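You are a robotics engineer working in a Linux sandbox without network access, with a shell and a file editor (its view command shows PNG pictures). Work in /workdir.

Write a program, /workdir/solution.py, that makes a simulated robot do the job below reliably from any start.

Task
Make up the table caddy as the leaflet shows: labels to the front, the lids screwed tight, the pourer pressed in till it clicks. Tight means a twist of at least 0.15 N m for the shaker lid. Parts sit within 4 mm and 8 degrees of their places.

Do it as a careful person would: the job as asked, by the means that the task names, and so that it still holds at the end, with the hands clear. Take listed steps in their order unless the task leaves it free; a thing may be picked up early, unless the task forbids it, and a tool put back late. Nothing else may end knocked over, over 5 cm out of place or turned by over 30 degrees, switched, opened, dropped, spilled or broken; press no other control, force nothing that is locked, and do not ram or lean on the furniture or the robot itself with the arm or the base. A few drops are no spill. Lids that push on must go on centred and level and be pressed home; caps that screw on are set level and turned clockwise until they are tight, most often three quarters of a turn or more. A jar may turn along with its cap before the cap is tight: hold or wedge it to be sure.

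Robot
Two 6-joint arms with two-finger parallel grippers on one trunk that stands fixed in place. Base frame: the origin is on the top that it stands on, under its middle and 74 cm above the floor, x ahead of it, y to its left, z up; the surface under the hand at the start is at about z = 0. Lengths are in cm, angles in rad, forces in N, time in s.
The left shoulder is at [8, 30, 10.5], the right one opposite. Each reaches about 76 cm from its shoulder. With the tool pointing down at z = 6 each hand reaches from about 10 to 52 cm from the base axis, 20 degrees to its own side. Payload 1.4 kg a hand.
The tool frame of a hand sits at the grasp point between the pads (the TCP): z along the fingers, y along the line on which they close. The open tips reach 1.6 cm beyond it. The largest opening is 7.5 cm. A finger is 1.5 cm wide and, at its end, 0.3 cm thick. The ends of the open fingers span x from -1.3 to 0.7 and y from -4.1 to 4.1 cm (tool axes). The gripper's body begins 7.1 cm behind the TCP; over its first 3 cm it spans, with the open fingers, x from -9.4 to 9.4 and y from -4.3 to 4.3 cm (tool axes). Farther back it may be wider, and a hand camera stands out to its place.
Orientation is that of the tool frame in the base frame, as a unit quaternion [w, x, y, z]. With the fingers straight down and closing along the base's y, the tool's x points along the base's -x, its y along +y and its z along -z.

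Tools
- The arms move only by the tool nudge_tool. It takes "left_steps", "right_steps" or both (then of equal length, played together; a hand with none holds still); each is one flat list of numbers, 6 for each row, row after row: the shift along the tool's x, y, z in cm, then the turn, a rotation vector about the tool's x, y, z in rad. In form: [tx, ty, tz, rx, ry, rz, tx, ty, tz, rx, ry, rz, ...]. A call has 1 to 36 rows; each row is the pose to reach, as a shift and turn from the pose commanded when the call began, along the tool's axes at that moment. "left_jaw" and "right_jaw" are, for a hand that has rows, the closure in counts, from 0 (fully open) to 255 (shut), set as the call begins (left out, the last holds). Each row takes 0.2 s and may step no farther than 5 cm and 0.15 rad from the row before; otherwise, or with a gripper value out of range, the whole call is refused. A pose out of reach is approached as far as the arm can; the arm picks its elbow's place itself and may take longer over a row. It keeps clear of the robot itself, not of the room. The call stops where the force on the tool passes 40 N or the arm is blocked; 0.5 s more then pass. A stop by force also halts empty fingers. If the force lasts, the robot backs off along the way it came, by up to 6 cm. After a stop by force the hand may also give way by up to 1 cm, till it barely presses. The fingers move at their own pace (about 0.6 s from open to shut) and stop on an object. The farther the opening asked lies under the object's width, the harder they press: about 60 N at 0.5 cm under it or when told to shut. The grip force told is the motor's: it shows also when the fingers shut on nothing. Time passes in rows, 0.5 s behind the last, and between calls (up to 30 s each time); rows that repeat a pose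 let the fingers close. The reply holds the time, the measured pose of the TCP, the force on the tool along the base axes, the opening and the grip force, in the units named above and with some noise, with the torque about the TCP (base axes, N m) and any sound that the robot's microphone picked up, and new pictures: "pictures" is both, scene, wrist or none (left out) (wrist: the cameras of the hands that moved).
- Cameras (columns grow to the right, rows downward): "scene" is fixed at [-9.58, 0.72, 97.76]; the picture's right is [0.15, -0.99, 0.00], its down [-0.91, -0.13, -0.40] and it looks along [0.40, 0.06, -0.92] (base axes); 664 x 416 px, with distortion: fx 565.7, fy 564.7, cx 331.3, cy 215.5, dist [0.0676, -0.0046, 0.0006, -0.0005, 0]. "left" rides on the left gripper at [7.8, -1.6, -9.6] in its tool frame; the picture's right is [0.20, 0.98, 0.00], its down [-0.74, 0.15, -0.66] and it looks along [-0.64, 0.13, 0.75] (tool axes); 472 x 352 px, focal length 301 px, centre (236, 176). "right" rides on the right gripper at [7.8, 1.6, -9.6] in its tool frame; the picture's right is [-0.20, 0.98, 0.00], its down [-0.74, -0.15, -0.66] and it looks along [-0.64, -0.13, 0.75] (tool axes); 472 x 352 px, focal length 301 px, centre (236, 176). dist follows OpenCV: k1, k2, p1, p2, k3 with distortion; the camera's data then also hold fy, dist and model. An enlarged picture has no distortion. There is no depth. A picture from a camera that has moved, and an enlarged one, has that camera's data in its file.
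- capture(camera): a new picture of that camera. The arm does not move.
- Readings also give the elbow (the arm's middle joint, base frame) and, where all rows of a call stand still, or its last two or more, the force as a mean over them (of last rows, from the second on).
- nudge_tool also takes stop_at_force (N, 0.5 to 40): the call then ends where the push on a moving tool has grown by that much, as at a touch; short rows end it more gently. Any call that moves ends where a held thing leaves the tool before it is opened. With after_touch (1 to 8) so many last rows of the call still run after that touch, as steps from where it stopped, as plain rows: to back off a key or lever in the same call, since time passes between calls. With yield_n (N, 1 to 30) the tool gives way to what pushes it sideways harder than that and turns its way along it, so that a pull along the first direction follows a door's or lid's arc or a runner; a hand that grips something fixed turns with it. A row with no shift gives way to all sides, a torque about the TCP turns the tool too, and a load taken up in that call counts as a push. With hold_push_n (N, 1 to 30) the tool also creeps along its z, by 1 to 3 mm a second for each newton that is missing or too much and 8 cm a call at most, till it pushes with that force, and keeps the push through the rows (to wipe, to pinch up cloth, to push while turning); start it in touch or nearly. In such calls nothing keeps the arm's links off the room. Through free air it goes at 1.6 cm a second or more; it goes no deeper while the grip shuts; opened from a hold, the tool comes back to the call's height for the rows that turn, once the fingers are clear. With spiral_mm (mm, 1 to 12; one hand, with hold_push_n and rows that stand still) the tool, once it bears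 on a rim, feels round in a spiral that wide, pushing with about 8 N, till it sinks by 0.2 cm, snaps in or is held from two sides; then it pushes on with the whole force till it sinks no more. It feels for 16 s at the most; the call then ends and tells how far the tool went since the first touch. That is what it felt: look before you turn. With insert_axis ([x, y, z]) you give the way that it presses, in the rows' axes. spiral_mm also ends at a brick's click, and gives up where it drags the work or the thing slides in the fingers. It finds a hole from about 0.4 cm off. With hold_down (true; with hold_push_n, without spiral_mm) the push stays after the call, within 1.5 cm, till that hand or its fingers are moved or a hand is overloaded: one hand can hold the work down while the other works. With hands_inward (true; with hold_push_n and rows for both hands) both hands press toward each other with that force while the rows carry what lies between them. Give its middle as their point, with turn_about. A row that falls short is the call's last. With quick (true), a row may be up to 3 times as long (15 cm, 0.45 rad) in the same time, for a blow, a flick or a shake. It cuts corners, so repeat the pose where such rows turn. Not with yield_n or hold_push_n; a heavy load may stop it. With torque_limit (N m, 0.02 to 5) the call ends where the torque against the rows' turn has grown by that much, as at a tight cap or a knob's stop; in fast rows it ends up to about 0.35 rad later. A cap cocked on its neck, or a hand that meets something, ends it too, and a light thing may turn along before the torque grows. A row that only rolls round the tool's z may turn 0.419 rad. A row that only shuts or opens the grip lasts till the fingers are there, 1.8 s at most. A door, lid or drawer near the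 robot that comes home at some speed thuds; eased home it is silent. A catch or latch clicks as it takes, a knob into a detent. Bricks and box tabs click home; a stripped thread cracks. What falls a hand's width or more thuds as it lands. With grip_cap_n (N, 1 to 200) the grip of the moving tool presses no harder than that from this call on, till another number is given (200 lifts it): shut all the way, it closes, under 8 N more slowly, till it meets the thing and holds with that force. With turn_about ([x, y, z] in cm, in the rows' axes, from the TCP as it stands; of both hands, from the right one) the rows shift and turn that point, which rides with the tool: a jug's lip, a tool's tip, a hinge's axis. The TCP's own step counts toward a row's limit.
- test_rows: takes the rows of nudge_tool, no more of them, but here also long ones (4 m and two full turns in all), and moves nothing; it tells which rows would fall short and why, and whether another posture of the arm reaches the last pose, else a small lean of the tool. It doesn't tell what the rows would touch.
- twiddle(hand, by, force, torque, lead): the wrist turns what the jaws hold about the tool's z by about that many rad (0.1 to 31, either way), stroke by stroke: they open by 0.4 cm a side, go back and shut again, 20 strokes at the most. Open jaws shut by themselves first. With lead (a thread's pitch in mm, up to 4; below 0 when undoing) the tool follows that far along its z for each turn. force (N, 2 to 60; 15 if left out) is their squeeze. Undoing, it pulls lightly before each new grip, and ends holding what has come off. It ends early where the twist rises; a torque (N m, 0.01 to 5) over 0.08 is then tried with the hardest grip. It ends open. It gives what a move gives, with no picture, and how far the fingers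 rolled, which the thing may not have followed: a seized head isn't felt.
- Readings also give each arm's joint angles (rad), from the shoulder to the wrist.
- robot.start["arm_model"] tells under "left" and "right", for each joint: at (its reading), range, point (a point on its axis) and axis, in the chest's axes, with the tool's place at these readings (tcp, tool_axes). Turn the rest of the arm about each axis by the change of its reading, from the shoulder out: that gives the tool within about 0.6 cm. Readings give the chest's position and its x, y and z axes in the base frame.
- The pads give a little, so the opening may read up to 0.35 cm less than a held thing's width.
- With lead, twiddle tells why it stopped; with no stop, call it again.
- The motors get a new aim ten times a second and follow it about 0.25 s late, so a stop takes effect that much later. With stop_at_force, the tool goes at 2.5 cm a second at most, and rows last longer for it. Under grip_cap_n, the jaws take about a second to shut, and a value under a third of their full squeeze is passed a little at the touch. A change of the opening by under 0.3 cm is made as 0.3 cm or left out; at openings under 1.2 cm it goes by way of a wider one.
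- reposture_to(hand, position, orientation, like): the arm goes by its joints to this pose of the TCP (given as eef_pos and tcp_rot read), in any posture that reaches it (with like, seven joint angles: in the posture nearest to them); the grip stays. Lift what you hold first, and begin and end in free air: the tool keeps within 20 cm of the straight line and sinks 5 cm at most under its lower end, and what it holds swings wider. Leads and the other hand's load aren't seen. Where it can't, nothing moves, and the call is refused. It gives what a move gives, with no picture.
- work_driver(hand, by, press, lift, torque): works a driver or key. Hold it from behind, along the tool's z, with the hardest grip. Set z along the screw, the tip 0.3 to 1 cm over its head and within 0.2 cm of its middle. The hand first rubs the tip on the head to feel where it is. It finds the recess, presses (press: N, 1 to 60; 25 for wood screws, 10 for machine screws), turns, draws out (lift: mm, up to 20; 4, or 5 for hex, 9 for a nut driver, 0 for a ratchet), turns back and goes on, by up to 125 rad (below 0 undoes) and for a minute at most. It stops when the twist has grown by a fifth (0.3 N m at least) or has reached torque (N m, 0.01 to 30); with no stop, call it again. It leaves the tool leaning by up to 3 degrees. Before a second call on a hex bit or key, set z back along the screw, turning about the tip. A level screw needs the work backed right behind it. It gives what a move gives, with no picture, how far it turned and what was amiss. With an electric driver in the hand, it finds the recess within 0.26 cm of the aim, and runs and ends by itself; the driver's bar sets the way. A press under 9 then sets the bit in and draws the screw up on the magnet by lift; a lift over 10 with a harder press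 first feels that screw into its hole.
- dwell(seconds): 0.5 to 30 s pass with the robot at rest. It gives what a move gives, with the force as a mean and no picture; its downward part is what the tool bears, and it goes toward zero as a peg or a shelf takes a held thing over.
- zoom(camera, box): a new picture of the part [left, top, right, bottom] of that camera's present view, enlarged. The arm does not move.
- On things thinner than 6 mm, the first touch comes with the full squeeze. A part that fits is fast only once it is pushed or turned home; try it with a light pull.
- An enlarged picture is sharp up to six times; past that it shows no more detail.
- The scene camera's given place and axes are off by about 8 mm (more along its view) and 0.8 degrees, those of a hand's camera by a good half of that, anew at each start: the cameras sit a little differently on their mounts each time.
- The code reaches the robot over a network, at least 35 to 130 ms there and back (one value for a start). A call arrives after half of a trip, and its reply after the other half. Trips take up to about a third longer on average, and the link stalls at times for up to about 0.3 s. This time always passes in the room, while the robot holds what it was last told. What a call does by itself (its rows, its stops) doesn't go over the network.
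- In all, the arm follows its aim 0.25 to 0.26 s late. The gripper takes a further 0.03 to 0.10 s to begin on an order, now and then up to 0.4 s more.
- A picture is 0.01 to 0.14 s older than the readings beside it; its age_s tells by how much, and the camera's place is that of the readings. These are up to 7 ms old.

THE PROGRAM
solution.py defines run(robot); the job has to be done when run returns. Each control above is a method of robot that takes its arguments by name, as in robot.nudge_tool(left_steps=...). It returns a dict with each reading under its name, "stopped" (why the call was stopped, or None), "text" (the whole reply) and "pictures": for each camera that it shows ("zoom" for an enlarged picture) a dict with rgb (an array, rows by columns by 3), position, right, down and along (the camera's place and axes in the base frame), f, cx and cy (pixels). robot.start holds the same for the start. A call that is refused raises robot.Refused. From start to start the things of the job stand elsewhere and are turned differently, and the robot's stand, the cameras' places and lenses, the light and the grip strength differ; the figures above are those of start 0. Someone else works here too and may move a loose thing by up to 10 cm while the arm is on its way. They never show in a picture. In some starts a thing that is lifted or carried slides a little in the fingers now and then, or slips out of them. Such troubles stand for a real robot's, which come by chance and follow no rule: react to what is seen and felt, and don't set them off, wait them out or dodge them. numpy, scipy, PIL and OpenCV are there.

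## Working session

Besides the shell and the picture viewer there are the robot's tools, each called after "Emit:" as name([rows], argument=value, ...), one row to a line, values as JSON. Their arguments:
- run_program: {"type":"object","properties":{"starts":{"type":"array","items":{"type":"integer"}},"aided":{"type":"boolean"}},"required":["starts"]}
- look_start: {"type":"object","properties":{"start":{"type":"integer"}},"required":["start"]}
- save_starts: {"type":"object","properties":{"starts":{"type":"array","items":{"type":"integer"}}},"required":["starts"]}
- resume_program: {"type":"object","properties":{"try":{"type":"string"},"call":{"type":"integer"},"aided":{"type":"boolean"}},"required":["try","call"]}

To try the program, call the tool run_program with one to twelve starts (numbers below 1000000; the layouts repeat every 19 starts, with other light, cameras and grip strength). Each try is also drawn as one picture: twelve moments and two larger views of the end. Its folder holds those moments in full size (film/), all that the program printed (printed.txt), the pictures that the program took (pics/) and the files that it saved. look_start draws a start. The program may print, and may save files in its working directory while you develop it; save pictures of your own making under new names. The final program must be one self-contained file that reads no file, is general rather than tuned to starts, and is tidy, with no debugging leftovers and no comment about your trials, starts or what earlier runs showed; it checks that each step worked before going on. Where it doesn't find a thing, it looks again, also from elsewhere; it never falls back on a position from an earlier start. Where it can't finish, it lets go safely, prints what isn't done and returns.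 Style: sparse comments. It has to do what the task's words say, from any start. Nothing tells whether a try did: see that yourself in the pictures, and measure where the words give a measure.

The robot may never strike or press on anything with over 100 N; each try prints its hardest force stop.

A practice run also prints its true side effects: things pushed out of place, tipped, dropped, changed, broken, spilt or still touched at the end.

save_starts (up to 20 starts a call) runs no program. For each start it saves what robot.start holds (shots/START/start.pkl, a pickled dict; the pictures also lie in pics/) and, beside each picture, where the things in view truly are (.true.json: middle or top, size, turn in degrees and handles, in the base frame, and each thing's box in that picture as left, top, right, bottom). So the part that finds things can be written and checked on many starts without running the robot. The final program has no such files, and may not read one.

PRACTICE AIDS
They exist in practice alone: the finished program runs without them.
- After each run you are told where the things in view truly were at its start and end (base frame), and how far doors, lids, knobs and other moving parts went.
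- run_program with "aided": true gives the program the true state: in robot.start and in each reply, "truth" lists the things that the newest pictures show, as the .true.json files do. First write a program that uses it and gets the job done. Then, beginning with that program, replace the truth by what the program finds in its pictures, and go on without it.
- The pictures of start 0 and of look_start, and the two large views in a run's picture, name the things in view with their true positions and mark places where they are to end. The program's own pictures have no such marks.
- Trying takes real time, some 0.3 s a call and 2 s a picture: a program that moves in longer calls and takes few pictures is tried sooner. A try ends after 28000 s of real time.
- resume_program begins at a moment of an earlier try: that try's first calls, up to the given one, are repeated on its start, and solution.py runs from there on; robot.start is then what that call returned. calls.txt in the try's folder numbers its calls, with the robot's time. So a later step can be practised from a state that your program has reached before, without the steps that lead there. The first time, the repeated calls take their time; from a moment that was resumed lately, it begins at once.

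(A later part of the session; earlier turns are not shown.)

```bash
cd /workdir && cat src/i_plan.py src/d_room.py
```

```text
from h_bench import *  # BUILD


# ---------------------------------------------------------------- choosing holds

DOWN = pose(np.diag([-1.0, 1.0, -1.0]))
SPARE, LIFT, REGRASP = 1.6, 3.8, 6.0


def raised(T, height):
    return shift(np.multiply.outer(height, UP)) @ T


def backed(T, distance):
    return T @ shift(-np.multiply.outer(distance, UP))


class Holds:
    """The ways to take a kind of thing: tool poses G in its frame, and for each the width, drawback and standoff.

    A family is (width, drawback, turns about the thing's axis, tilts from above, heights on the axis, depths short of it).
    """

    def __init__(self, kind, *families):
        rows = np.concatenate([grid([width], [drawback], *rest) for width, drawback, *rest in families])
        width, drawback, turn, tilt, height, depth = rows.T
        G = backed(pose(rot(2, np.radians(turn)) @ rot(1, np.radians(tilt)), np.outer(height, UP)) @ DOWN, depth)
        backs, gaps = np.arange(0, 8.1, 0.5), np.zeros((17, len(G)))
        solids = [Solid(raised(s.T, 50), s.half, s.corner) for s in kind.solids]
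        for w in np.unique(width):
            hand = hand_spheres(1, min(w + SPARE, FULL_OPENING))
            for i, back in enumerate(backs):
                gaps[i, width == w] = clearance(apply(raised(backed(G[width == w], back), 50), hand[:, :3]), hand[:, 3], solids)
        keep = (gaps.min(0) > 0.2) & (gaps[-1] > 1.3)
        self.G, self.width, self.tilt, self.usual = G[keep], width[keep], tilt[keep], drawback[keep] < 2
        self.drawback = (drawback + 0.6 * depth + np.minimum(np.abs(tilt), 45) / 45)[keep]
        self.flush = depth[keep] > 1.5  # by the very tips, which feel their way down to what the thing lies on
        self.standoff = np.maximum(backs[(gaps > 1.3).argmax(0)], 2.5)[keep]


def jar_holds(kind, heights):
    tilts = range(-120, 121, 15)
    return Holds(kind, (4.6, 0, range(0, 360, 90), tilts, heights, (0, 0.8)),
                 (5.9, 4, range(45, 360, 90), tilts, heights, (0, 0.8)))


ROUND = range(0, 360, 15)
HOLDS = {
    SHAKER: jar_holds(SHAKER, (3.2, 4.6)),
    CRUET: jar_holds(CRUET, (4.4, 6.0, 7.3)),
    LID: Holds(LID, (4.4, 0, ROUND, range(-180, 180, 15), [0.95], [1.13]), (4.4, 1, ROUND, [135], [1.2], [1.9])),
    POURER: Holds(POURER, (2.5, 0, ROUND, range(-30, 31, 15), [2.25], [1.15]),
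                  (2.5, 0, ROUND, [s * t for s in (-1, 1) for t in range(45, 106, 15)], [2.3], [1.1]),
                  (0.66, 2, ROUND, (-105, -90, -75, -60, 60, 75, 90, 105), (4.4, 5.2), [1.0]),
                  (1.7, 2, ROUND, (-105, -90, -75, 75, 90, 105), [0.0], [1.1])),
    SIGN: Holds(SIGN, (0.48, 0, (90, 270), range(-105, 106, 15), (10.2, 11.7), [0]),
                (5.56, 1.9, (0, 180), range(-105, 106, 15), [11.5], (0, 1.45)),
                *[(width, 3, (0, 180), (-tilt, tilt), [height], [depth])
                  for width, height in ((5.56, 11.5), (1.94, 6.5), (1.94, 2.5))
                  for tilt, depth in ((45, 2.26), (60, 1.95), (75, 1.74), (90, 1.56), (105, 1.74), (120, 1.95))]),
}


def strain(leeway, gap):
    """The cost of coming so near to the joints' limits and to other things."""
    return np.where((leeway > 0.02) & (gap > 0.12), 3 * ramp(leeway, 0.25, 0.02) ** 2 + 3 * ramp(gap, 1.3, 0.1) ** 2, np.inf)


def awkwardness(arm, thing, poses, lift, among=True):
    """For each pose of a thing and each hold on it, how hard it is for the arm to come and go; inf if it can't."""
    holds = HOLDS[thing.kind]
    tools = poses[:, None] @ holds.G
    cost = np.full(tools.shape[:2], np.inf)
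    for width in np.unique(holds.width):
        opening = min(width + SPARE, FULL_OPENING)
        hand = hand_spheres(arm.sign, opening)[::2]
        p, g = np.nonzero(among & (holds.width == width) & (tools[..., 2, 2] < 0.2))
        above = (tools[p, g, 2, :3] @ hand[:, :3].T - hand[:, 3]).min(1, initial=9) + tools[p, g, 2, 3] > 0
        p, g = p[above], g[above]
        T, back = tools[p, g], holds.standoff[g]
        stages = np.stack([T, backed(T, back / 2), backed(T, back), raised(T, lift)])
        near = (arm.leeway(backward(inv(arm.base(arm.errors)) @ stages) - arm.errors[3:9]) > 0).all(0)
        if near.any():
            Q, p, g = arm.solve(stages[:, near]), p[near], g[near]
            gap = arm.gaps(np.nan_to_num(Q).reshape(-1, 6), opening, (thing,), alone=True).reshape(4, -1).min(0)
            failures = sum((far < 7) & (turned < 0.35) for far, turned in (apart(T, tools[p, g]) for T in arm.balked))
            cost[p, g] = strain(arm.leeway(Q).min(0), gap) + holds.drawback[g] + np.where(failures > 1, np.inf, 3 * failures)
    return cost


def on_floor(kind, T, floor):
    return raised(T, floor - apply(T, kind.corners)[..., 2].min(-1))


def resting_places(thing, room):
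    """Poses on the free table where a thing may be set down: the usual way up, or lying as it is."""
    kind, y = thing.kind, room["caddy"].T[1, 3]
    solids = room.solids((thing,))
    spots = grid(np.arange(18, 34), y + np.arange(-22, 23), [0.4])
    gap = np.min([s.distance(apply(inv(s.T), spots)) for s in solids], 0)
    spots = spots[distinct(spots, np.minimum(gap, 8) + 0.01 * spots[:, 0], 5, 6)] * (1, 1, 0)
    ways = [next(R for R, lift in kind.rests if not lift)]
    if abs(thing.T[2, 2]) < 0.6:
        step = 2 * np.pi / (360 if kind.round else 8 if kind.sides == 4 else 2)
        k = round(np.arctan2(thing.T[2, 1], -thing.T[2, 0]) / step)
        on_edge = kind.sides == 4 and k % 2
        ways += list(rot(1, np.pi / 2) @ rot(2, step * np.array([k, k - 1, k + 1] if on_edge else [k])))
    if kind is LID and thing.T[2, 2] < 0.7:
        # A lid is turned over by way of its side, and left to tip the last bit.
        ways += list(rot(1, np.radians([15, 90])))
    R = (rot(2, np.radians(np.arange(0, 360, 20)))[:, None] @ ways).reshape(-1, 3, 3)
    poses = on_floor(kind, pose(R, spots[:, None] - R @ kind.middle).reshape(-1, 4, 4), 0)
    spheres = thing.spheres()
    P = apply(poses, spheres[:, :3])
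    return poses[np.min([s.distance(apply(inv(s.T), P)).min(1) for s in solids], 0) > 1.5]


@dataclass
class Goal:
    """Where a thing is to end, how high above that it is brought, and what each hold costs an arm there besides."""
    T: np.ndarray
    hover: float
    extra: object = lambda arm: 0.0


@dataclass
class Leg:
    """One carry: the thing, as the jaws will hold it, is taken from start to end."""
    arm: Arm
    hold: int
    start: np.ndarray
    end: np.ndarray
    final: bool
    cost: float


def plan(arms, thing, goal, whim):
    """The first leg of the easiest way to a goal; without one, to an upright stand. whim shuffles the choice."""
    kind, holds = thing.kind, HOLDS[thing.kind]
    rolls = np.radians([0, -12, 12, -24, 24] if kind.sides == 4 and abs(thing.T[2, 2]) < 0.3 else [0])
    turns = np.radians(ROUND) if kind is LID and thing.fallen else rolls
    starts = on_floor(kind, thing.T @ spin(2, turns), thing.corners[:, 2].min())
    take = np.array([awkwardness(arm, thing, starts, LIFT) + 12 * np.abs(rolls)[:, None] for arm in arms])
    take += whim * arms[0].random.random(take.shape)
    finals, finish = np.zeros((0, 4, 4)), np.zeros((2, 0, len(holds.G)))
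    if goal:
        finals = goal.T @ kind.symmetries[:1 if thing.faced else None:15 if kind.round else 1]
        finish = np.array([awkwardness(arm, thing, finals, goal.hover) + goal.extra(arm) for arm in arms])
    ends, put, direct = finals, finish, finish.min(1, initial=np.inf)
    total = take.min(1) + direct
    for among in (holds.usual | np.isfinite(take).any((0, 1)), True):
        if total.min() < (np.inf if among is True else take.min() + min(direct.min(), 99) + REGRASP):
            break
        places = resting_places(thing, arms[0].room)
        rest = np.array([awkwardness(arm, thing, places, LIFT, among) for arm in arms])
        to_go = np.where((places[:, 2, 2] > 0.9) & (goal is None), 0, np.inf)
        for _ in range(3):
            onward = np.minimum(direct, (rest + to_go[:, None] + REGRASP).min(1, initial=np.inf))
            to_go = np.minimum(to_go, (rest + onward[:, None]).min((0, 2)))
        ends, put = np.r_[finals, places], np.concatenate([finish, rest + to_go[:, None] + REGRASP], 1)
        total = take.min(1) + put.min(1, initial=np.inf)
    if np.isinf(total.min()):
        raise Trouble(f"no arm can bring the {thing.name} to its place")
    a, g = np.unravel_index(total.argmin(), total.shape)
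    end = put[a, :, g].argmin()
    return Leg(arms[a], g, starts[take[a, :, g].argmin()], ends[end], end < len(finals), total.min())


def plan_push(arms, thing, whim):
    """An arm and the first and last pose of its shut hand, for pushing a thing to where it is easier to take."""
    spheres, low, options = thing.spheres(), thing.corners[:, 2].min(), []
    turns = np.radians(grid(range(0, 360, 30), range(-30, 31, 15)))
    hands = pose(rot(2, turns[:, 0]) @ rot(1, turns[:, 1])) @ DOWN @ shift(-1.6 * UP)
    for way in rot(2, np.radians(ROUND))[:, :, 0]:
        moves = shift(np.outer(np.arange(13), way))
        gaps = clearance(apply(moves @ thing.T, spheres[:, :3]), spheres[:, 3], arms[0].room.solids((thing,)))
        moves = moves[np.cumprod(gaps > np.clip(gaps[0], -0.5, 0) - 0.15) > 0][4::2]
        if not len(moves):
            continue
        ease = np.min([awkwardness(arm, thing, moves @ thing.T, LIFT).min(1) for arm in arms], 0)
        ray = thing.heart * (1, 1, 0) - np.outer(np.arange(0, 14, 0.2), way) + UP * (max(low, 0) + min(1.3, thing.heart[2] - low))
        clear = np.min([s.distance(apply(inv(s.T), ray)) for s in thing.solids()], 0) > 1.7
        first = shift(ray[np.flatnonzero(~clear).max(initial=0) + 1]) @ hands
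        for arm in arms:
            Q = arm.solve(np.r_[[raised(first, 4), first], moves[:, None] @ first])
            gap = np.r_[arm.gaps(np.nan_to_num(Q[:2]).reshape(-1, 6), 0.0, alone=True),
                        arm.gaps(np.nan_to_num(Q[2:]).reshape(-1, 6), 0.0, (thing,), alone=True)].reshape(len(Q), -1)
            gap, leeway = np.minimum.accumulate(gap)[2:], np.minimum.accumulate(arm.leeway(Q))[2:]
            cost = strain(leeway, gap) + (ease + 0.15 * norm(moves[:, :3, 3], axis=1))[:, None] + whim * arm.random.random()
            m, h = np.unravel_index(cost.argmin(), cost.shape)
            options.append((cost[m, h], arm, first[h], moves[m] @ first[h]))
    cost, *push = min(options, key=lambda option: option[0], default=[np.inf])
    if np.isinf(cost):
        raise Trouble(f"no arm can get at the {thing.name}")
    return push
from c_shapes import *  # BUILD


# ---------------------------------------------------------------- the room

@dataclass(eq=False)
class Thing:
    name: str
    kind: Kind
    T: np.ndarray
    faced: bool = False  # whether it is known which side its label is on
    fallen: bool = False

    @property
    def rests(self):
        return self.kind.rests + (self.kind.tumbles if self.fallen else [])

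    @property
    def middle(self):
        return apply(self.T, self.kind.middle)

    @property
    def heart(self):
        return apply(self.T, self.kind.heart)

    @property
    def corners(self):
        return apply(self.T, self.kind.corners)

    @property
    def bounds(self):
        return apply(self.T, block(self.kind.corners.min(0) - 0.5, self.kind.corners.max(0) + 0.5))

    def move_to(self, T):
        """Takes on a measured pose, keeping track of its sides as long as it has hardly turned."""
        T = self.alike(T)
        self.T, self.faced = T, self.faced and apart(self.T, T)[1] < 0.5

    def alike(self, T):
        """Of the poses that look like T, the one nearest to its own."""
        poses = T @ self.kind.symmetries
        return poses[apart(self.T, poses)[1].argmin()]

    def solids(self):
        return [Solid(self.T @ s.T, s.half, s.corner) for s in self.kind.solids]

    def spheres(self):
        """Small spheres over its surface, in its own frame."""
        out = []
        for s in self.kind.solids:
            r = min(0.5, s.half.min())
            P = grid(*(np.linspace(r - h, h - r, int(1.3 * (h - r) + 1.99)) for h in s.half))
            d = s.distance(P)
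            P[:, :2] -= unit(P[:, :2]) * np.maximum(d + r, 0)[:, None]
            out.append(np.c_[apply(s.T, P), np.full(len(P), r)][d > -r - 0.1])
        return np.concatenate(out)


class Room:
    """What is known to stand on the table."""

    def __init__(self):
        self.things, self.unknown = [], []
        self.fence(74, 52, -58)

    def fence(self, back, left, right):
        """Sets what the arms keep away from: the robot itself and whatever lies beyond the work area."""
        self.area = (8, right + 3, back - 6, left - 3)
        self.fixtures = [slab((-40, -7, 0), (6, 7, 100)), slab((back, -200, 0), (200, 200, 100)),
                         slab((back - 44, left, 0), (200, 200, 100)), slab((-100, -200, 0), (200, right, 100)),
                         slab((back - 50, -200, 0), (200, right + 17, 4))]
        self.fixtures += [slab((-4, y - 10, 0), (10, y + 10, 1)) for y in (-30, 30)]
        self.fixtures += [slab((-1, y - 7, 0), (13, y + 7, 17), 7) for y in (-30, 30)]

    def __getitem__(self, name):
        return next((thing for thing in self.things if thing.name == name), None)

    def add(self, thing):
        self.things.append(thing)
        return thing

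    def solids(self, skip=()):
        return self.fixtures + self.unknown + [s for thing in self.things if thing not in skip for s in thing.solids()]

    def floors(self, p, reach=2.5):
        """Heights of what a thing near a point may stand on."""
        found, table = set(), True
        for thing in self.things:
            if thing.kind in (BOARD, CADDY):
                outside = (np.abs(apply(inv(thing.T), p)[:2]) - thing.kind.solids[0].half[:2]).max()
                table &= outside > -reach
                if outside < reach / 3:
                    found.add(BOARD_TOP if thing.kind is BOARD else POCKET_FLOOR)
        return sorted(found | {0.0} if table else found)

    def gap(self, points, but=None):
        """Distances from points to the nearest fixture or thing, boards apart."""
        solids = [s for thing in self.things if thing is not but and thing.kind not in (BOARD, CUP) for s in thing.solids()]
        return np.min([s.distance(apply(inv(s.T), points)) for s in self.fixtures + solids], 0)

    def taken(self, thing, T):
        """Whether a thing at T would lie where one of its like is known to be."""
        middle = apply(T, thing.kind.middle)
        return any(other is not thing and other.kind is thing.kind and norm(other.middle - middle) < 1.5 for other in self.things)


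def clearance(P, radii, solids, most=4.0):
    """For each set of spheres P (sets, spheres, 3), the gap to the table and the solids, up to most."""
    gap = np.minimum((P[..., 2] - radii).min(1), most)
    lo, hi = (P - radii[:, None]).min(1), (P + radii[:, None]).max(1)
    for s in solids:
        span, centre = np.abs(s.T[:3, :3]) @ s.half, s.T[:3, 3]
        near = np.flatnonzero(np.maximum(lo - centre - span, centre - span - hi).max(1) < np.maximum(gap, -0.5))
        if len(near):
            gap[near] = np.minimum(gap[near], (s.distance((P[near] - centre) @ s.T[:3, :3]) - radii).min(1))
    return gap
```

```bash
cd /workdir && cat src/k_job.py
```

```text
from j_hands import *  # BUILD


# ---------------------------------------------------------------- the job

LID_TOUCH, LID_HOME, POURER_HOME, SIGN_FOOT = 7.6, 7.0, 11.2, 1.0
TURN, PITCH, TIGHT = 0.04, 0.045, 0.4


def stroke(arm, T, G, skip):
    """The longest run of tool poses by which an arm can turn a lid at T clockwise with the hold G."""
    tools = T @ spin(2, -np.arange(0, 4 * np.pi, TURN)) @ G
    Q = arm.solve(np.array([tools, raised(tools, 1.2), raised(tools, -1.2)]))
    good = np.flatnonzero((arm.leeway(Q).min(0) > 0.03) & (arm.gaps(np.nan_to_num(Q[0]), 6.2, skip, alone=True) > 0.5))
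    return tools[max(np.split(good, np.flatnonzero(np.diff(good) > 1) + 1), key=len)]


def stroke_costs(arm, T, skip):
    holds = HOLDS[LID]
    cost = np.full(len(holds.G), np.inf)
    for tilt in (-30, -15, 0, 15):
        angle = TURN * len(stroke(arm, T, holds.G[holds.tilt == tilt][0], skip))
        cost[holds.tilt == tilt] = 5 * ramp(angle, 4, 1) + abs(tilt) / 30 if angle > 0.9 else np.inf
    return cost


class Job(Hands):
    """The leaflet's steps."""

    pressed = False

    def fetch(self, thing, goal, whim):
        """Ends with a thing in a hand that can bring it to its goal."""
        for _ in range(7):
            self.inspect(thing)
            try:
                leg = plan(self.arms, thing, goal if thing.faced or thing.name not in PRINT else None, whim)
            except Trouble:
                self.push(thing, whim)
                continue
            say(" leg", versus(thing), leg.arm.side, "tilt %.0f w%.1f cost %.1f" % (HOLDS[thing.kind].tilt[leg.hold], HOLDS[thing.kind].width[leg.hold], leg.cost), "final" if leg.final else leg.end[:3, 3])  # DEBUG
            self.grasp(thing, leg)
            self.lift(leg.arm)
            if leg.final:
                return leg.arm
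            self.set_down(leg.arm, leg.end)
        raise Trouble(f"the {thing.name} cannot be turned the right way")

    def gauge(self, thing, under=None):
        """Measures a thing that has been put in its place; gives its pose on what is under it, as seen in the same pictures."""
        shots = []
        for _ in range(4):
            shots.append(self.close_up(thing, shots, also=under))
            fit = fuse(thing, thing.T, shots[-2:])
            say("   gauge %.2f" % merit(fit), shot=shots[-1], fits=[(thing, fit.T)])  # DEBUG
            if len(shots) > 1 and merit(fit) > LIKELY:
                thing.move_to(fit.T)
                return inv(fuse(under, under.T, shots[-2:]).T if under else self.spot_caddy(shots[-1])) @ thing.T
        self.relocate(thing)
        raise Trouble(f"the {thing.name} is not where it was put")

    def spot(self, thing, shot):
        fit = coloured(thing, track(thing, thing.T, shot, on_table(thing, thing.T, 0.15, 0.08, 0.008, 0.03)), [shot])
        say("   spot %.2f %.0f" % (merit(fit), fit.amount), fit.T[:3, 3] - thing.T[:3, 3], shot=shot, fits=[(thing, fit.T)])  # DEBUG
        if fit.amount < 45:
            return fit.T if fit.support > 0.4 else thing.T
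        if merit(fit) < 0.45:
            raise Trouble(f"the {thing.name} is no longer where it was")
        return fit.T

    def pocket(self, jar, whim):
        place = shift((POCKET_X, POCKETS[jar.name], POCKET_FLOOR))
        if not sits(jar, self.caddy.T @ place):
            goal = Goal(self.caddy.T @ place, 3.0)
            arm = self.fetch(jar, goal, whim)
            aim = partial(self.poise, arm, goal.T, goal.hover, lambda shot: self.spot_caddy(shot) @ place)
            self.feed(arm, aim, CADDY_TOP - POCKET_FLOOR, 0.12)
            self.let_go(arm, goal.T)
        jar.faced = False
        self.inspect(jar)
        say(" pocketed", versus(jar))  # DEBUG
        if not (jar.faced and sits(jar, self.caddy.T @ place)):
            raise Trouble(f"the {jar.name} does not sit right")

    def cap(self, jar, whim):
        if whim:
            self.pocket(jar, whim)
        start = raised(jar.T, LID_TOUCH)
        lids = [thing for thing in self.room.things if thing.kind is LID]
        lids = [lid for lid in lids if not self.in_caddy(lid) or norm(lid.T[:2, 3] - start[:2, 3]) < 4] or lids
        lid = min(lids, key=lambda lid: norm(lid.middle - start[:3, 3]))
        goal = Goal(start, 1.4, lambda arm: stroke_costs(arm, start, (jar, lid)))
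        again = centred(inv(jar.T) @ lid.T, LID_TOUCH + 0.4)
        if again:
            leg = plan(self.arms, lid, goal, whim)
            arm, G = leg.arm, HOLDS[LID].G[leg.hold]
            lid.T = leg.start = stroke(arm, lid.T, G, (jar, lid))[3] @ inv(G)
            self.grasp(lid, leg)
        else:
            arm = self.fetch(lid, goal, whim)
            first = stroke(arm, start, inv(arm.grip), (jar, lid))[3] @ arm.grip
            tool = self.poise(arm, first, goal.hover, lambda shot: raised(self.spot(jar, shot), LID_TOUCH))
            arm.settle(raised(tool, 0.8), 0.04)
            for height in (0.4, 0.0, -0.3):
                arm.settle(raised(tool, height), 0, 1)
                say("   seat", arm=arm, T=tool)  # DEBUG
            if arm.emptied():
                raise Trouble("the lid slipped out of the fingers")
            lid.T = tool @ arm.grip
        turned = self.screw(arm, jar, lid)
        seat = self.gauge(lid, jar)
        say(" capped %.1f" % turned, versus(lid), versus(jar), seat[:3, 3])  # DEBUG
        if not centred(seat, LID_HOME + (0.6 if turned > 5 or again else 0.25)):
            raise Trouble(f"the {jar.name} shaker's lid is not down")

    def screw(self, arm, jar, lid):
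        """Turns a lid that is held on its jar till it is tight, pressing on it so that the caddy stays put.

        Gives the angle that it took.
        """
        G, arm.held, snug, turned = inv(arm.grip), None, False, 0.0
        for _ in range(14):
            tools = stroke(arm, lid.T, G, (jar, lid))
            k, sunk = apart(arm.tool(), tools)[1].argmin(), 0.0
            if arm.opening > 5:
                arm.play(arm.solve(tools[k::-3]))
                arm.settle(tools[0], 0.08, 3)
                arm.jaws(0)
                k = 0
            while k < len(tools) - 1 and not arm.emptied():
                part = tools[[k + 1] * 3] if snug else tools[k + 1:k + 37]
                sunk = min(sunk + PITCH * TURN * len(part), lid.T[2, 3] - jar.T[2, 3] - LID_HOME)
                stopped = arm.play(arm.solve(raised(part, -sunk - (1.2 if snug else 0.5))), torque_limit=0.6 if snug else 0.15)
                k, before = apart(arm.tool(arm.aimed()), tools)[1].argmin(), k
                turned += TURN * (k - before)
                say("   turn", k, "%.2f" % sunk, arm=arm, T=raised(tools[k], -sunk))  # DEBUG
                if snug and (arm.torque[2] > TIGHT or stopped):
                    k = apart(arm.tool(), tools)[1].argmin()
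                    lid.T = raised(tools[k], -sunk) @ inv(G) @ spin(2, 0.09)
                    arm.glide(lid.T @ G, 0.4)
                    self.release(arm, 4.4, 3.0)
                    return turned
                snug = snug or stopped or arm.torque[2] > 0.18
            lid.T = raised(lid.T, -sunk)
            arm.glide(raised(tools[k], -sunk), 0.6)
            arm.jaws(6)
            G = HOLDS[LID].G[arm.leg.hold]
        raise Trouble("the lid does not take")

    def plug(self, cruet, pourer, whim):
        if whim:
            self.pocket(cruet, whim)
        holds, home = HOLDS[POURER], raised(cruet.T, POURER_HOME)
        # The wrist gives way too much to press with a hold from the side.
        sideways = np.abs(holds.tilt) > 30
        goal = Goal(home, 2.3, lambda arm: np.where(holds.usual, 4.0 * sideways, np.inf))
        if not centred(inv(cruet.T) @ pourer.T, POURER_HOME + 0.6):
            arm = self.fetch(pourer, goal, whim)
            aim = partial(self.poise, arm, arm.leg.end, goal.hover, lambda shot: raised(self.spot(cruet, shot), POURER_HOME))
            self.feed(arm, aim, 1.3, 0.1)
            if sideways[arm.leg.hold]:
                self.let_go(arm, home)
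                if not centred(self.gauge(pourer, cruet), POURER_HOME + 0.6):
                    raise Trouble("the pourer is not in the neck")
        if not any(arm.held for arm in self.arms):
            self.grasp(pourer, plan(self.arms, pourer, goal, whim))
        arm = next(arm for arm in self.arms if arm.held)
        clicked, firm = self.press(arm)
        self.let_go(arm, home)
        # A pourer that is home already gives no second click.
        done, self.pressed = clicked or (firm and self.pressed), clicked or firm
        seat = self.gauge(pourer, cruet)
        say(" plugged", versus(pourer), versus(cruet), seat[:3, 3])  # DEBUG
        if not (done and centred(seat, POURER_HOME + 0.6)):
            raise Trouble("the pourer has not clicked in")

    def press(self, arm):
        """Pushes the held thing straight down, harder and harder; tells if it clicked, and if it took the full push."""
        tool, arm.sounds = arm.tool(), []
        for _ in range(40):
            arm.settle(raised(tool, arm.tool()[2, 3] - tool[2, 3] - 0.45), 0, 1, 0.4)
            say("   press", arm=arm, T=tool)  # DEBUG
            clicked, firm = any("snap" in heard or "click" in heard for heard in arm.sounds), arm.force[2] > 22
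            if clicked or firm:
                break
        return clicked, firm

    def post(self, sign, whim):
        slot = shift((*SLOT[:2], SIGN_FOOT))
        goal = Goal(self.caddy.T @ slot, SLOT[2] - SIGN_FOOT + 0.9)
        if not sits(sign, goal.T):
            arm = self.fetch(sign, goal, whim)
            self.feed(arm, partial(self.line_up, arm, goal.hover), SLOT[2] - SIGN_FOOT, 0.12)
            self.leave_plumb(arm)
        for tries_left in range(max(2 - whim, 0), -1, -1):
            seat = self.gauge(sign)
            say(" posted", versus(sign), (inv(slot) @ seat)[:3, 3], "lean %.1f" % (57.3 * seat[0, 2]))  # DEBUG
            if not sits(sign, goal.T):
                raise Trouble("the sign does not sit right")
            if abs(seat[0, 2]) < 0.028 or not tries_left:
                return
            leg = plan(self.arms, sign, goal, whim)
            self.grasp(sign, leg)
            self.watch(leg.arm)
            self.leave_plumb(leg.arm)

    def line_up(self, arm, hover):
        """Holds the sign over its slot; gives the tool's pose that puts it in."""
        place = inv(self.caddy.T) @ arm.leg.end
        T = self.poise(arm, arm.leg.end, hover, lambda shot: self.spot_caddy(shot) @ place) @ arm.grip
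        self.watch(arm)
        arm.grip = inv(arm.tool()) @ self.side_view(arm, T @ inv(place))
        return T @ inv(arm.grip)

    def watch(self, arm):
        """Brings the other hand's camera in line with the edge of the held sign."""
        with contextlib.suppress(Trouble):
            self.come_near(arm.held, [], grid((-0.6, 0.6), [0.8 * arm.other.sign], [0]) @ self.caddy.T[:3, :3].T)

    def side_view(self, arm, caddy):
        """The held sign's pose as the other hand sees it next to the caddy, which is taken to be at the given pose."""
        sign = arm.held
        shot = screen_off(arm.other.look(np.r_[sign.corners, apply(caddy, block((-1, -4, 3), (5, 4, 3)))]), self.room.things)
        shot.screens += [(arm, arm.tool(), faces_of(piece)) for piece in finger_corners(arm.opening + 0.2)]
        shot.T = caddy @ inv(self.spot_caddy(shot)) @ shot.T
        fit = track(sign, sign.T, shot, spread(sign, sign.T, caddy, 0.2, 0.03, 0.1, 0.003, 0.03, 0.01))
        say("   side %.1f %.2f %.0f" % (57.3 * (inv(caddy) @ fit.T)[0, 2], fit.support, fit.amount), fit.T[:3, 3] - sign.T[:3, 3], arm=arm, shot=shot, fits=[(sign, fit.T)])  # DEBUG
        return fit.T if fit.support > 0.5 and fit.amount > 25 else sign.T

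    def leave_plumb(self, arm):
        """Stands the held sign plumb in its slot, so that it doesn't tip, and lets it go."""
        arm.relax()
        for _ in range(4):
            lean = (inv(self.caddy.T) @ self.side_view(arm, self.caddy.T))[0, 2]
            if abs(lean) < 0.005:
                break
            foot = pose(self.caddy.T[:3, :3], arm.held.T[:3, 3])
            arm.settle(foot @ spin(1, -lean) @ inv(foot) @ arm.tool(), 0.03, 4)
        self.let_go(arm, arm.held.T)

    # ------------------------------------------------------------ seeing it through

    def recover(self, attempt):
        """Frees the hands after a step has gone wrong, and finds again what may have moved."""
        dropped = []
        for arm in self.arms:
            arm.relax()
            if arm.held and arm.emptied():
                dropped.append(arm.held)
                arm.held.fallen, arm.held = True, None
            elif arm.held:
                self.put_back(arm)
            elif arm.opening > 0.3 and arm.reply[arm.side + "_grip_force"] > 10:
                self.release(arm, arm.opening, 3.0)
            arm.rise()
        for thing in dropped:
            self.relocate(thing)
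        if self.awake:
            self.check_caddy()
        if self.awake and attempt in (2, 5):
            for thing in [thing for thing in self.room.things if thing.kind in HOLDS and not self.in_caddy(thing)]:
                with contextlib.suppress(Trouble):
                    self.inspect(thing)

    def persist(self, step, *things):
        """Tries a step, each time less bound to the easiest way; tells whether it got done."""
        for attempt in range(8):
            try:
                if attempt:
                    self.recover(attempt)
                step(*things, attempt)
                return True
            except Exception as trouble:
                print(f"setback: {trouble}")
                say(" ", blame())  # DEBUG
                snap(self, "trouble%d" % len(ROBOT.log))  # DEBUG
        return False

    def make_up(self):
        """Works through the leaflet; gives what is left undone."""
        if not self.persist(self.wake):
            return ["everything"]
        snap(self, "wake")  # DEBUG
        shakers, cruet = [self.room[name] for name in ("cheese", "chilli", "oregano")], self.room["oil"]
        steps = [(f"{jar.name} shaker in its pocket", self.pocket, jar) for jar in shakers]
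        steps += [(f"lid tight on the {jar.name} shaker", self.cap, jar) for jar in shakers]
        steps += [("cruet in its pocket", self.pocket, cruet), ("pourer pressed in", self.plug, cruet, self.room["pourer"]),
                  ("sign in its slot", self.post, self.room["sign"])]
        while steps and self.persist(*steps[0][1:]):
            steps.pop(0)
            snap(self, str(9 - len(steps)))  # DEBUG
        return [step[0] for step in steps]

    def stand_clear(self):
        for arm in self.arms:
            try:
                if arm.held and not arm.emptied():
                    self.put_back(arm)
            except Exception:
                self.lower(arm, raised(arm.tool(), -arm.held.corners[:, 2].min()))
                self.let_go(arm, arm.held.T)
            arm.held = None
            arm.rise()
        for arm in self.arms:
            with contextlib.suppress(Trouble):
                arm.park()


def sits(thing, T, near=0.6, askew=0.14):
    far, turned = apart(thing.T, T if thing.name in PRINT else thing.alike(T))
    return far < near and turned < askew


def centred(seat, height):
    """Whether a cap with this pose on its jar is level on the neck, no higher than given."""
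    return norm(seat[:2, 3]) < 0.65 and height - 2 < seat[2, 3] < height and seat[2, 2] > np.cos(0.1)


def run(robot):
    job = Job(robot)
    undone = job.make_up()
    job.stand_clear()
    print("not done: " + "; ".join(undone) if undone else "the caddy is made up")
```

```bash
cd /workdir && cat src/c_shapes.py
```

```text
from b_vision import *  # BUILD


# ---------------------------------------------------------------- the things

POCKETS = {"cheese": 11.7, "chilli": 3.9, "oregano": -3.9, "oil": -11.7}
POCKET_X, POCKET_HALF, CADDY_FLOOR, CADDY_TOP = -1.42, 2.47, 0.73, 3.03
SLOT = np.array([3.7, 0.0, 4.6])
BOARD_TOP, POCKET_FLOOR = 0.8, 1.0


@dataclass(eq=False)
class Solid:
    """A box whose upright edges may be rounded."""
    T: np.ndarray
    half: np.ndarray
    corner: float = 0.0

    def distance(self, P):
        d = np.abs(P) - self.half
        side = d[..., :2] + self.corner
        side = norm(np.maximum(side, 0), axis=-1) + np.minimum(side.max(-1), 0) - self.corner
        return np.hypot(np.maximum(side, 0), np.maximum(d[..., 2], 0)) + np.minimum(np.maximum(side, d[..., 2]), 0)


def slab(lo, hi, corner=0.0, T=np.eye(4)):
    return Solid(T @ shift(np.add(lo, hi) / 2), np.subtract(hi, lo) / 2, corner)


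def post(half, z0, z1, corner=None):
    return slab((-half, -half, z0), (half, half, z1), half if corner is None else corner)


@dataclass(eq=False)
class Kind:
    """How a thing looks and what room it takes. Its frame lies in its underside, with the front toward -x."""
    shape: Shape
    solids: list
    height: float = 0.0
    round: bool = False
    sides: int = 2
    weight: float = 0.0
    rests: list = ()  # the ways in which it may rest: how it is turned, and how high a stand lifts it
    tumbles: list = ()  # further ways after a fall, propped on other things

    def __post_init__(self):
        self.middle = self.heart = np.array([0.0, 0.0, self.height / 2])
        self.corners = np.concatenate([apply(s.T, loft([(z, s.half[0], s.corner) for z in (-s.half[2], s.half[2])], 16)
                                             if s.corner else block(-s.half, s.half)) for s in self.solids])
        self.symmetries = spin(2, np.linspace(0, 2 * np.pi, 360 if self.round else self.sides, endpoint=False))

    def coloured(self, corners, blob):
        """Notes the convex part that has the thing's colour, as points with outward normals as long as their areas."""
        hull, random = ConvexHull(corners), np.random.default_rng(0)
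        triangles = corners[hull.simplices]
        areas = np.cumsum(norm(np.cross(triangles[:, 1] - triangles[:, 0], triangles[:, 2] - triangles[:, 0]), axis=1))
        i = np.searchsorted(areas, (np.arange(120) + 0.5) / 120 * areas[-1])
        P = (random.dirichlet((1, 1, 1), 120)[..., None] * triangles[i]).sum(1)
        self.skin, self.heart, self.blob = np.c_[P, hull.equations[i, :3] * hull.area / 120], corners.mean(0), blob
        return self

    def seated(self, T, floors):
        """The like pose in which it rests level on one of the floors, if that is near."""
        up = T[2, :3]
        for R, lift in self.rests + self.tumbles:
            flat = np.r_[unit(up[:2]) * norm(R[2, :2]), R[2, 2]] if self.round else R[2]
            for want in flat @ rot(2, np.arange(4) * np.pi / 2):
                if abs(abs(want[2]) - 0.5) > 0.49 and up @ want > np.cos(0.1):
                    S = T @ shift(self.heart) @ twist(np.r_[0, 0, 0, np.cross(want, up)]) @ shift(-self.heart)
                    drops = apply(S, self.corners)[:, 2].min() - np.array(floors) - lift
                    if np.abs(drops).min() < 0.8:
                        return shift(-UP * drops[np.abs(drops).argmin()]) @ S
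        return None


def rests(tilts, headings, rolls=(0,), lift=0.0):
    """Resting turns of a thing tipped toward each heading and rolled about its own axis; degrees."""
    return [(rot(2, h) @ rot(1, t) @ rot(2, r), lift) for t, h, r in np.radians(grid(tilts, headings, rolls))]


def rectangle(x, y, z, dx, dy):
    return [(x - dx, y - dy, z), (x + dx, y - dy, z), (x + dx, y + dy, z), (x - dx, y + dy, z)]


def caddy_kind():
    shape, half, ridge = Shape(0.7), POCKET_HALF, SLOT[2]
    section = [(-5, -0.07), (-5, 3.0), (2.35, 3.06), (2.41, ridge), (4.97, ridge), (5, 0.07)]
    for x, z in section:
        shape.line([(x, -15.48, z), (x, 15.48, z)], closed=False)
    for y in (-15.48, 15.48):
        shape.line([(x, y, z) for x, z in section])
    for y in POCKETS.values():
        for level in (CADDY_TOP, CADDY_FLOOR):
            shape.line([(x, dy, z - 0.015 * (x - POCKET_X)) for x, dy, z in rectangle(POCKET_X, y, level, half, half)])
        shape.line([(-5.05, y + dy, z) for z, dy, _ in rectangle(1.78, 0, 0, 0.83, 2.62)], facing=(-1, 0, 0),
                   weight=0.5)
    shape.line(rectangle(*SLOT, 0.35, 1.1))
    walls = [-15.4] + sorted(y + s * (half + 0.03) for y in POCKETS.values() for s in (-1, 1)) + [15.4]
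    for a, b in zip(walls[::2], walls[1::2]):
        shape.screen(block((-4.9, a, 0), (4.9, b, 2.95)))
    for x0, x1, top in ((-4.9, 4.9, 0.65), (-4.95, POCKET_X - half, 3.0), (POCKET_X + half, 4.9, 2.97), (2.45, 4.95, 4.55)):
        shape.screen(block((x0, -15.4, 0), (x1, 15.4, top)))
    return Kind(shape, [slab((-5, -15.5, 0), (5, 15.5, CADDY_TOP)), slab((2.4, -15.5, 0), (5, 15.5, ridge))], ridge)


def jar_kind(level, shoulder, neck, foot, lip, height, label, weight):
    contents = loft([(0.38, 2.05, 0.82), (level, 2.05, 0.82)])
    glass = loft([(-0.03, 2.13, 0.82), (0.08, 2.3, 0.85), (shoulder, 2.3, 0.85), (foot, neck + 0.08)])
    shape = Shape(0.4).body(contents).body(glass, opaque=False, weight=0.5, crease=np.pi)
    shape.body(loft([(foot, neck), (lip, neck)]), opaque=False, weight=0.5, crease=np.pi)
    shape.line(loft([(lip, neck)]), weight=0.4).line(loft([(height - 0.1, neck)]), weight=0.2)
    kind = Kind(shape, [post(2.3, 0, shoulder, 0.8), post(2.2, shoulder, foot), post(neck + 0.1, foot, height)], height,
                sides=4, weight=weight)
    kind.rests = (rests([0], [0], range(0, 90, 15)) + rests([18], range(0, 360, 45), range(0, 88, 22))
                  + rests([90], range(0, 360, 15), [0, 45]))
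    kind.tumbles = rests([36, 54, 72, 108], range(0, 360, 20), [0, 30, 60])
    kind.neck, kind.label = shape.above(level + 0.9), label
    return kind.coloured(contents, 2.0)


def pourer_kind():
    shape = Shape(0.2).body(loft([(1.32, 1.25), (2.49, 1.25), (2.78, 0.9)]))
    shape.body(loft([(2.78, 0.42), (6.35, 0.19)], 16)).body(loft([(0, 0.65), (1.32, 0.75)]), weight=0.5)
    kind = Kind(shape, [post(0.9, 0, 1.33), post(1.25, 1.33, 2.75), post(0.45, 2.75, 6.4)], 6.4, True)
    kind.rests = rests([0], [0], lift=0.1) + rests([90], range(0, 360, 15))
    kind.tumbles = rests([25, 48, 70, 112, 135, 158], range(0, 360, 20))
    return kind.coloured(loft([(0.1, 0.7), (1.33, 1.25), (2.7, 1.1)]), 1.2)


def lid_kind():
    shape = Shape(0.3).body(loft([(0, 2.2), (1.44, 2.2), (1.8, 1.8)])).line(loft([(0, 1.92)]), facing=-UP)
    kind = Kind(shape, [post(2.2, 0, 1.8)], 1.8, True).coloured(loft([(1.78, 1.4), (1.8, 1.4)]), 1.4)
    kind.skin[kind.skin[:, 5] < 0, 2] = 0  # from below, its open mouth shows
    kind.rests = rests([0], [0]) + rests([19], range(0, 360, 30))
    kind.tumbles = rests([180], [0]) + rests([42, 66, 90, 114, 138, 161], range(0, 360, 20))
    return kind


def sign_kind():
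    kind = boxes_kind(0.4, (0.24, 0.97, 0, 8.9), (0.24, 2.78, 8.9, 14.15))
    kind.shape = Shape(0.4)
    for half, z0, z1 in ((0.97, 0, 9.17), (2.76, 8.87, 14.05)):
        bevelled = [block((-0.24, -half, z0) + cut, (0.24, half, z1) - cut) for cut in 0.08 * (1 - np.eye(3))]
        kind.shape.body(np.concatenate(bevelled), crease=np.pi)
    kind.rests = rests([0], [0], range(-90, 90, 10), 0.5) + rests([90], range(0, 360, 10))
    kind.tumbles = rests([20, 38, 56, 73, 107], range(0, 360, 10))
    return kind.coloured(block((-0.24, -2.78, 8.9), (0.24, 2.78, 14.15)), 1.5)


def boxes_kind(step, *boxes):
    shape = Shape(step)
    for x, y, z0, z1 in boxes:
        shape.body(block((-x, -y, z0), (x, y, z1)))
    return Kind(shape, [slab((-x, -y, z0), (x, y, z1)) for x, y, z0, z1 in boxes], boxes[-1][-1])


def leaflet_kind():
    shape, sheet = Shape(1.5), shift((-9.15, 0, 0)) @ spin(1, np.pi / 6)
    shape.line(apply(sheet, [(0, y, z) for z, y, _ in rectangle(15, 0, 0, 14.8, 21)]))
    for z in (13.7, 26.7):
        shape.line(apply(sheet, [(0, -20.2, z), (0, 20.2, z)]), closed=False)
    for y in np.arange(-2, 3) * 10.1:
        shape.line(apply(sheet, [(0, y, 1), (0, y, 26.7)]), closed=False)
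    return Kind(shape, [slab((-0.3, -21, 0), (5, 21, 30.3), T=sheet), slab((0, -21, 0), (9.7, 21, 15))], 26.5)


CADDY, LEAFLET, LID, POURER, SIGN = caddy_kind(), leaflet_kind(), lid_kind(), pourer_kind(), sign_kind()
SHAKER = jar_kind(5.55, 5.96, 1.86, 6.5, 7.88, 8.2, 3.8, 1.4)
CRUET = jar_kind(7.92, 8.5, 1.17, 10.0, 12.25, 12.6, 4.7, 2.3)
REST = boxes_kind(0.5, (2, 3, 0, 0.3), (1.0, 2.0, 0.3, 3.45))
BOARD = boxes_kind(1.0, (12.95, 8.97, 0, BOARD_TOP))
CUP = Kind(Shape(0.3).body(loft([(0, 1.24), (1.5, 1.24)])), [post(1.25, 0, 1.5)], 1.5, True)
CUP_ON_BOARD = (-7.5, -4.5, BOARD_TOP)
PRINT = {"cheese": (2.95, 0.55, -1), "chilli": (2.95, 0.72, 1), "oregano": (3.0, 0.46, 1), "oil": (2.05, 0.95, 1)}


def finger_corners(opening):
    """Corners of convex pieces that enclose the fingers and the palm, in the tool frame."""
    profile = [(1.62, -0.8, 0.3), (-1.5, -3.6, 0.8), (-4.0, -6.3, 1.75), (-6.0, -10.2, 2.7), (-7.2, -10.2, 2.7)]
    pieces = [block((-10, -max(opening / 2 + 2.7, 5.2), -9), (0.9, max(opening / 2 + 2.7, 5.2), -6.5))]
    for s, pair in itertools.product((-1, 1), zip(profile, profile[1:])):
        pieces.append(np.array([(x, s * (opening / 2 + y), z) for z, back, thick in pair
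                                for x in (back, 0.75) for y in (0, thick)]))
    return pieces
```

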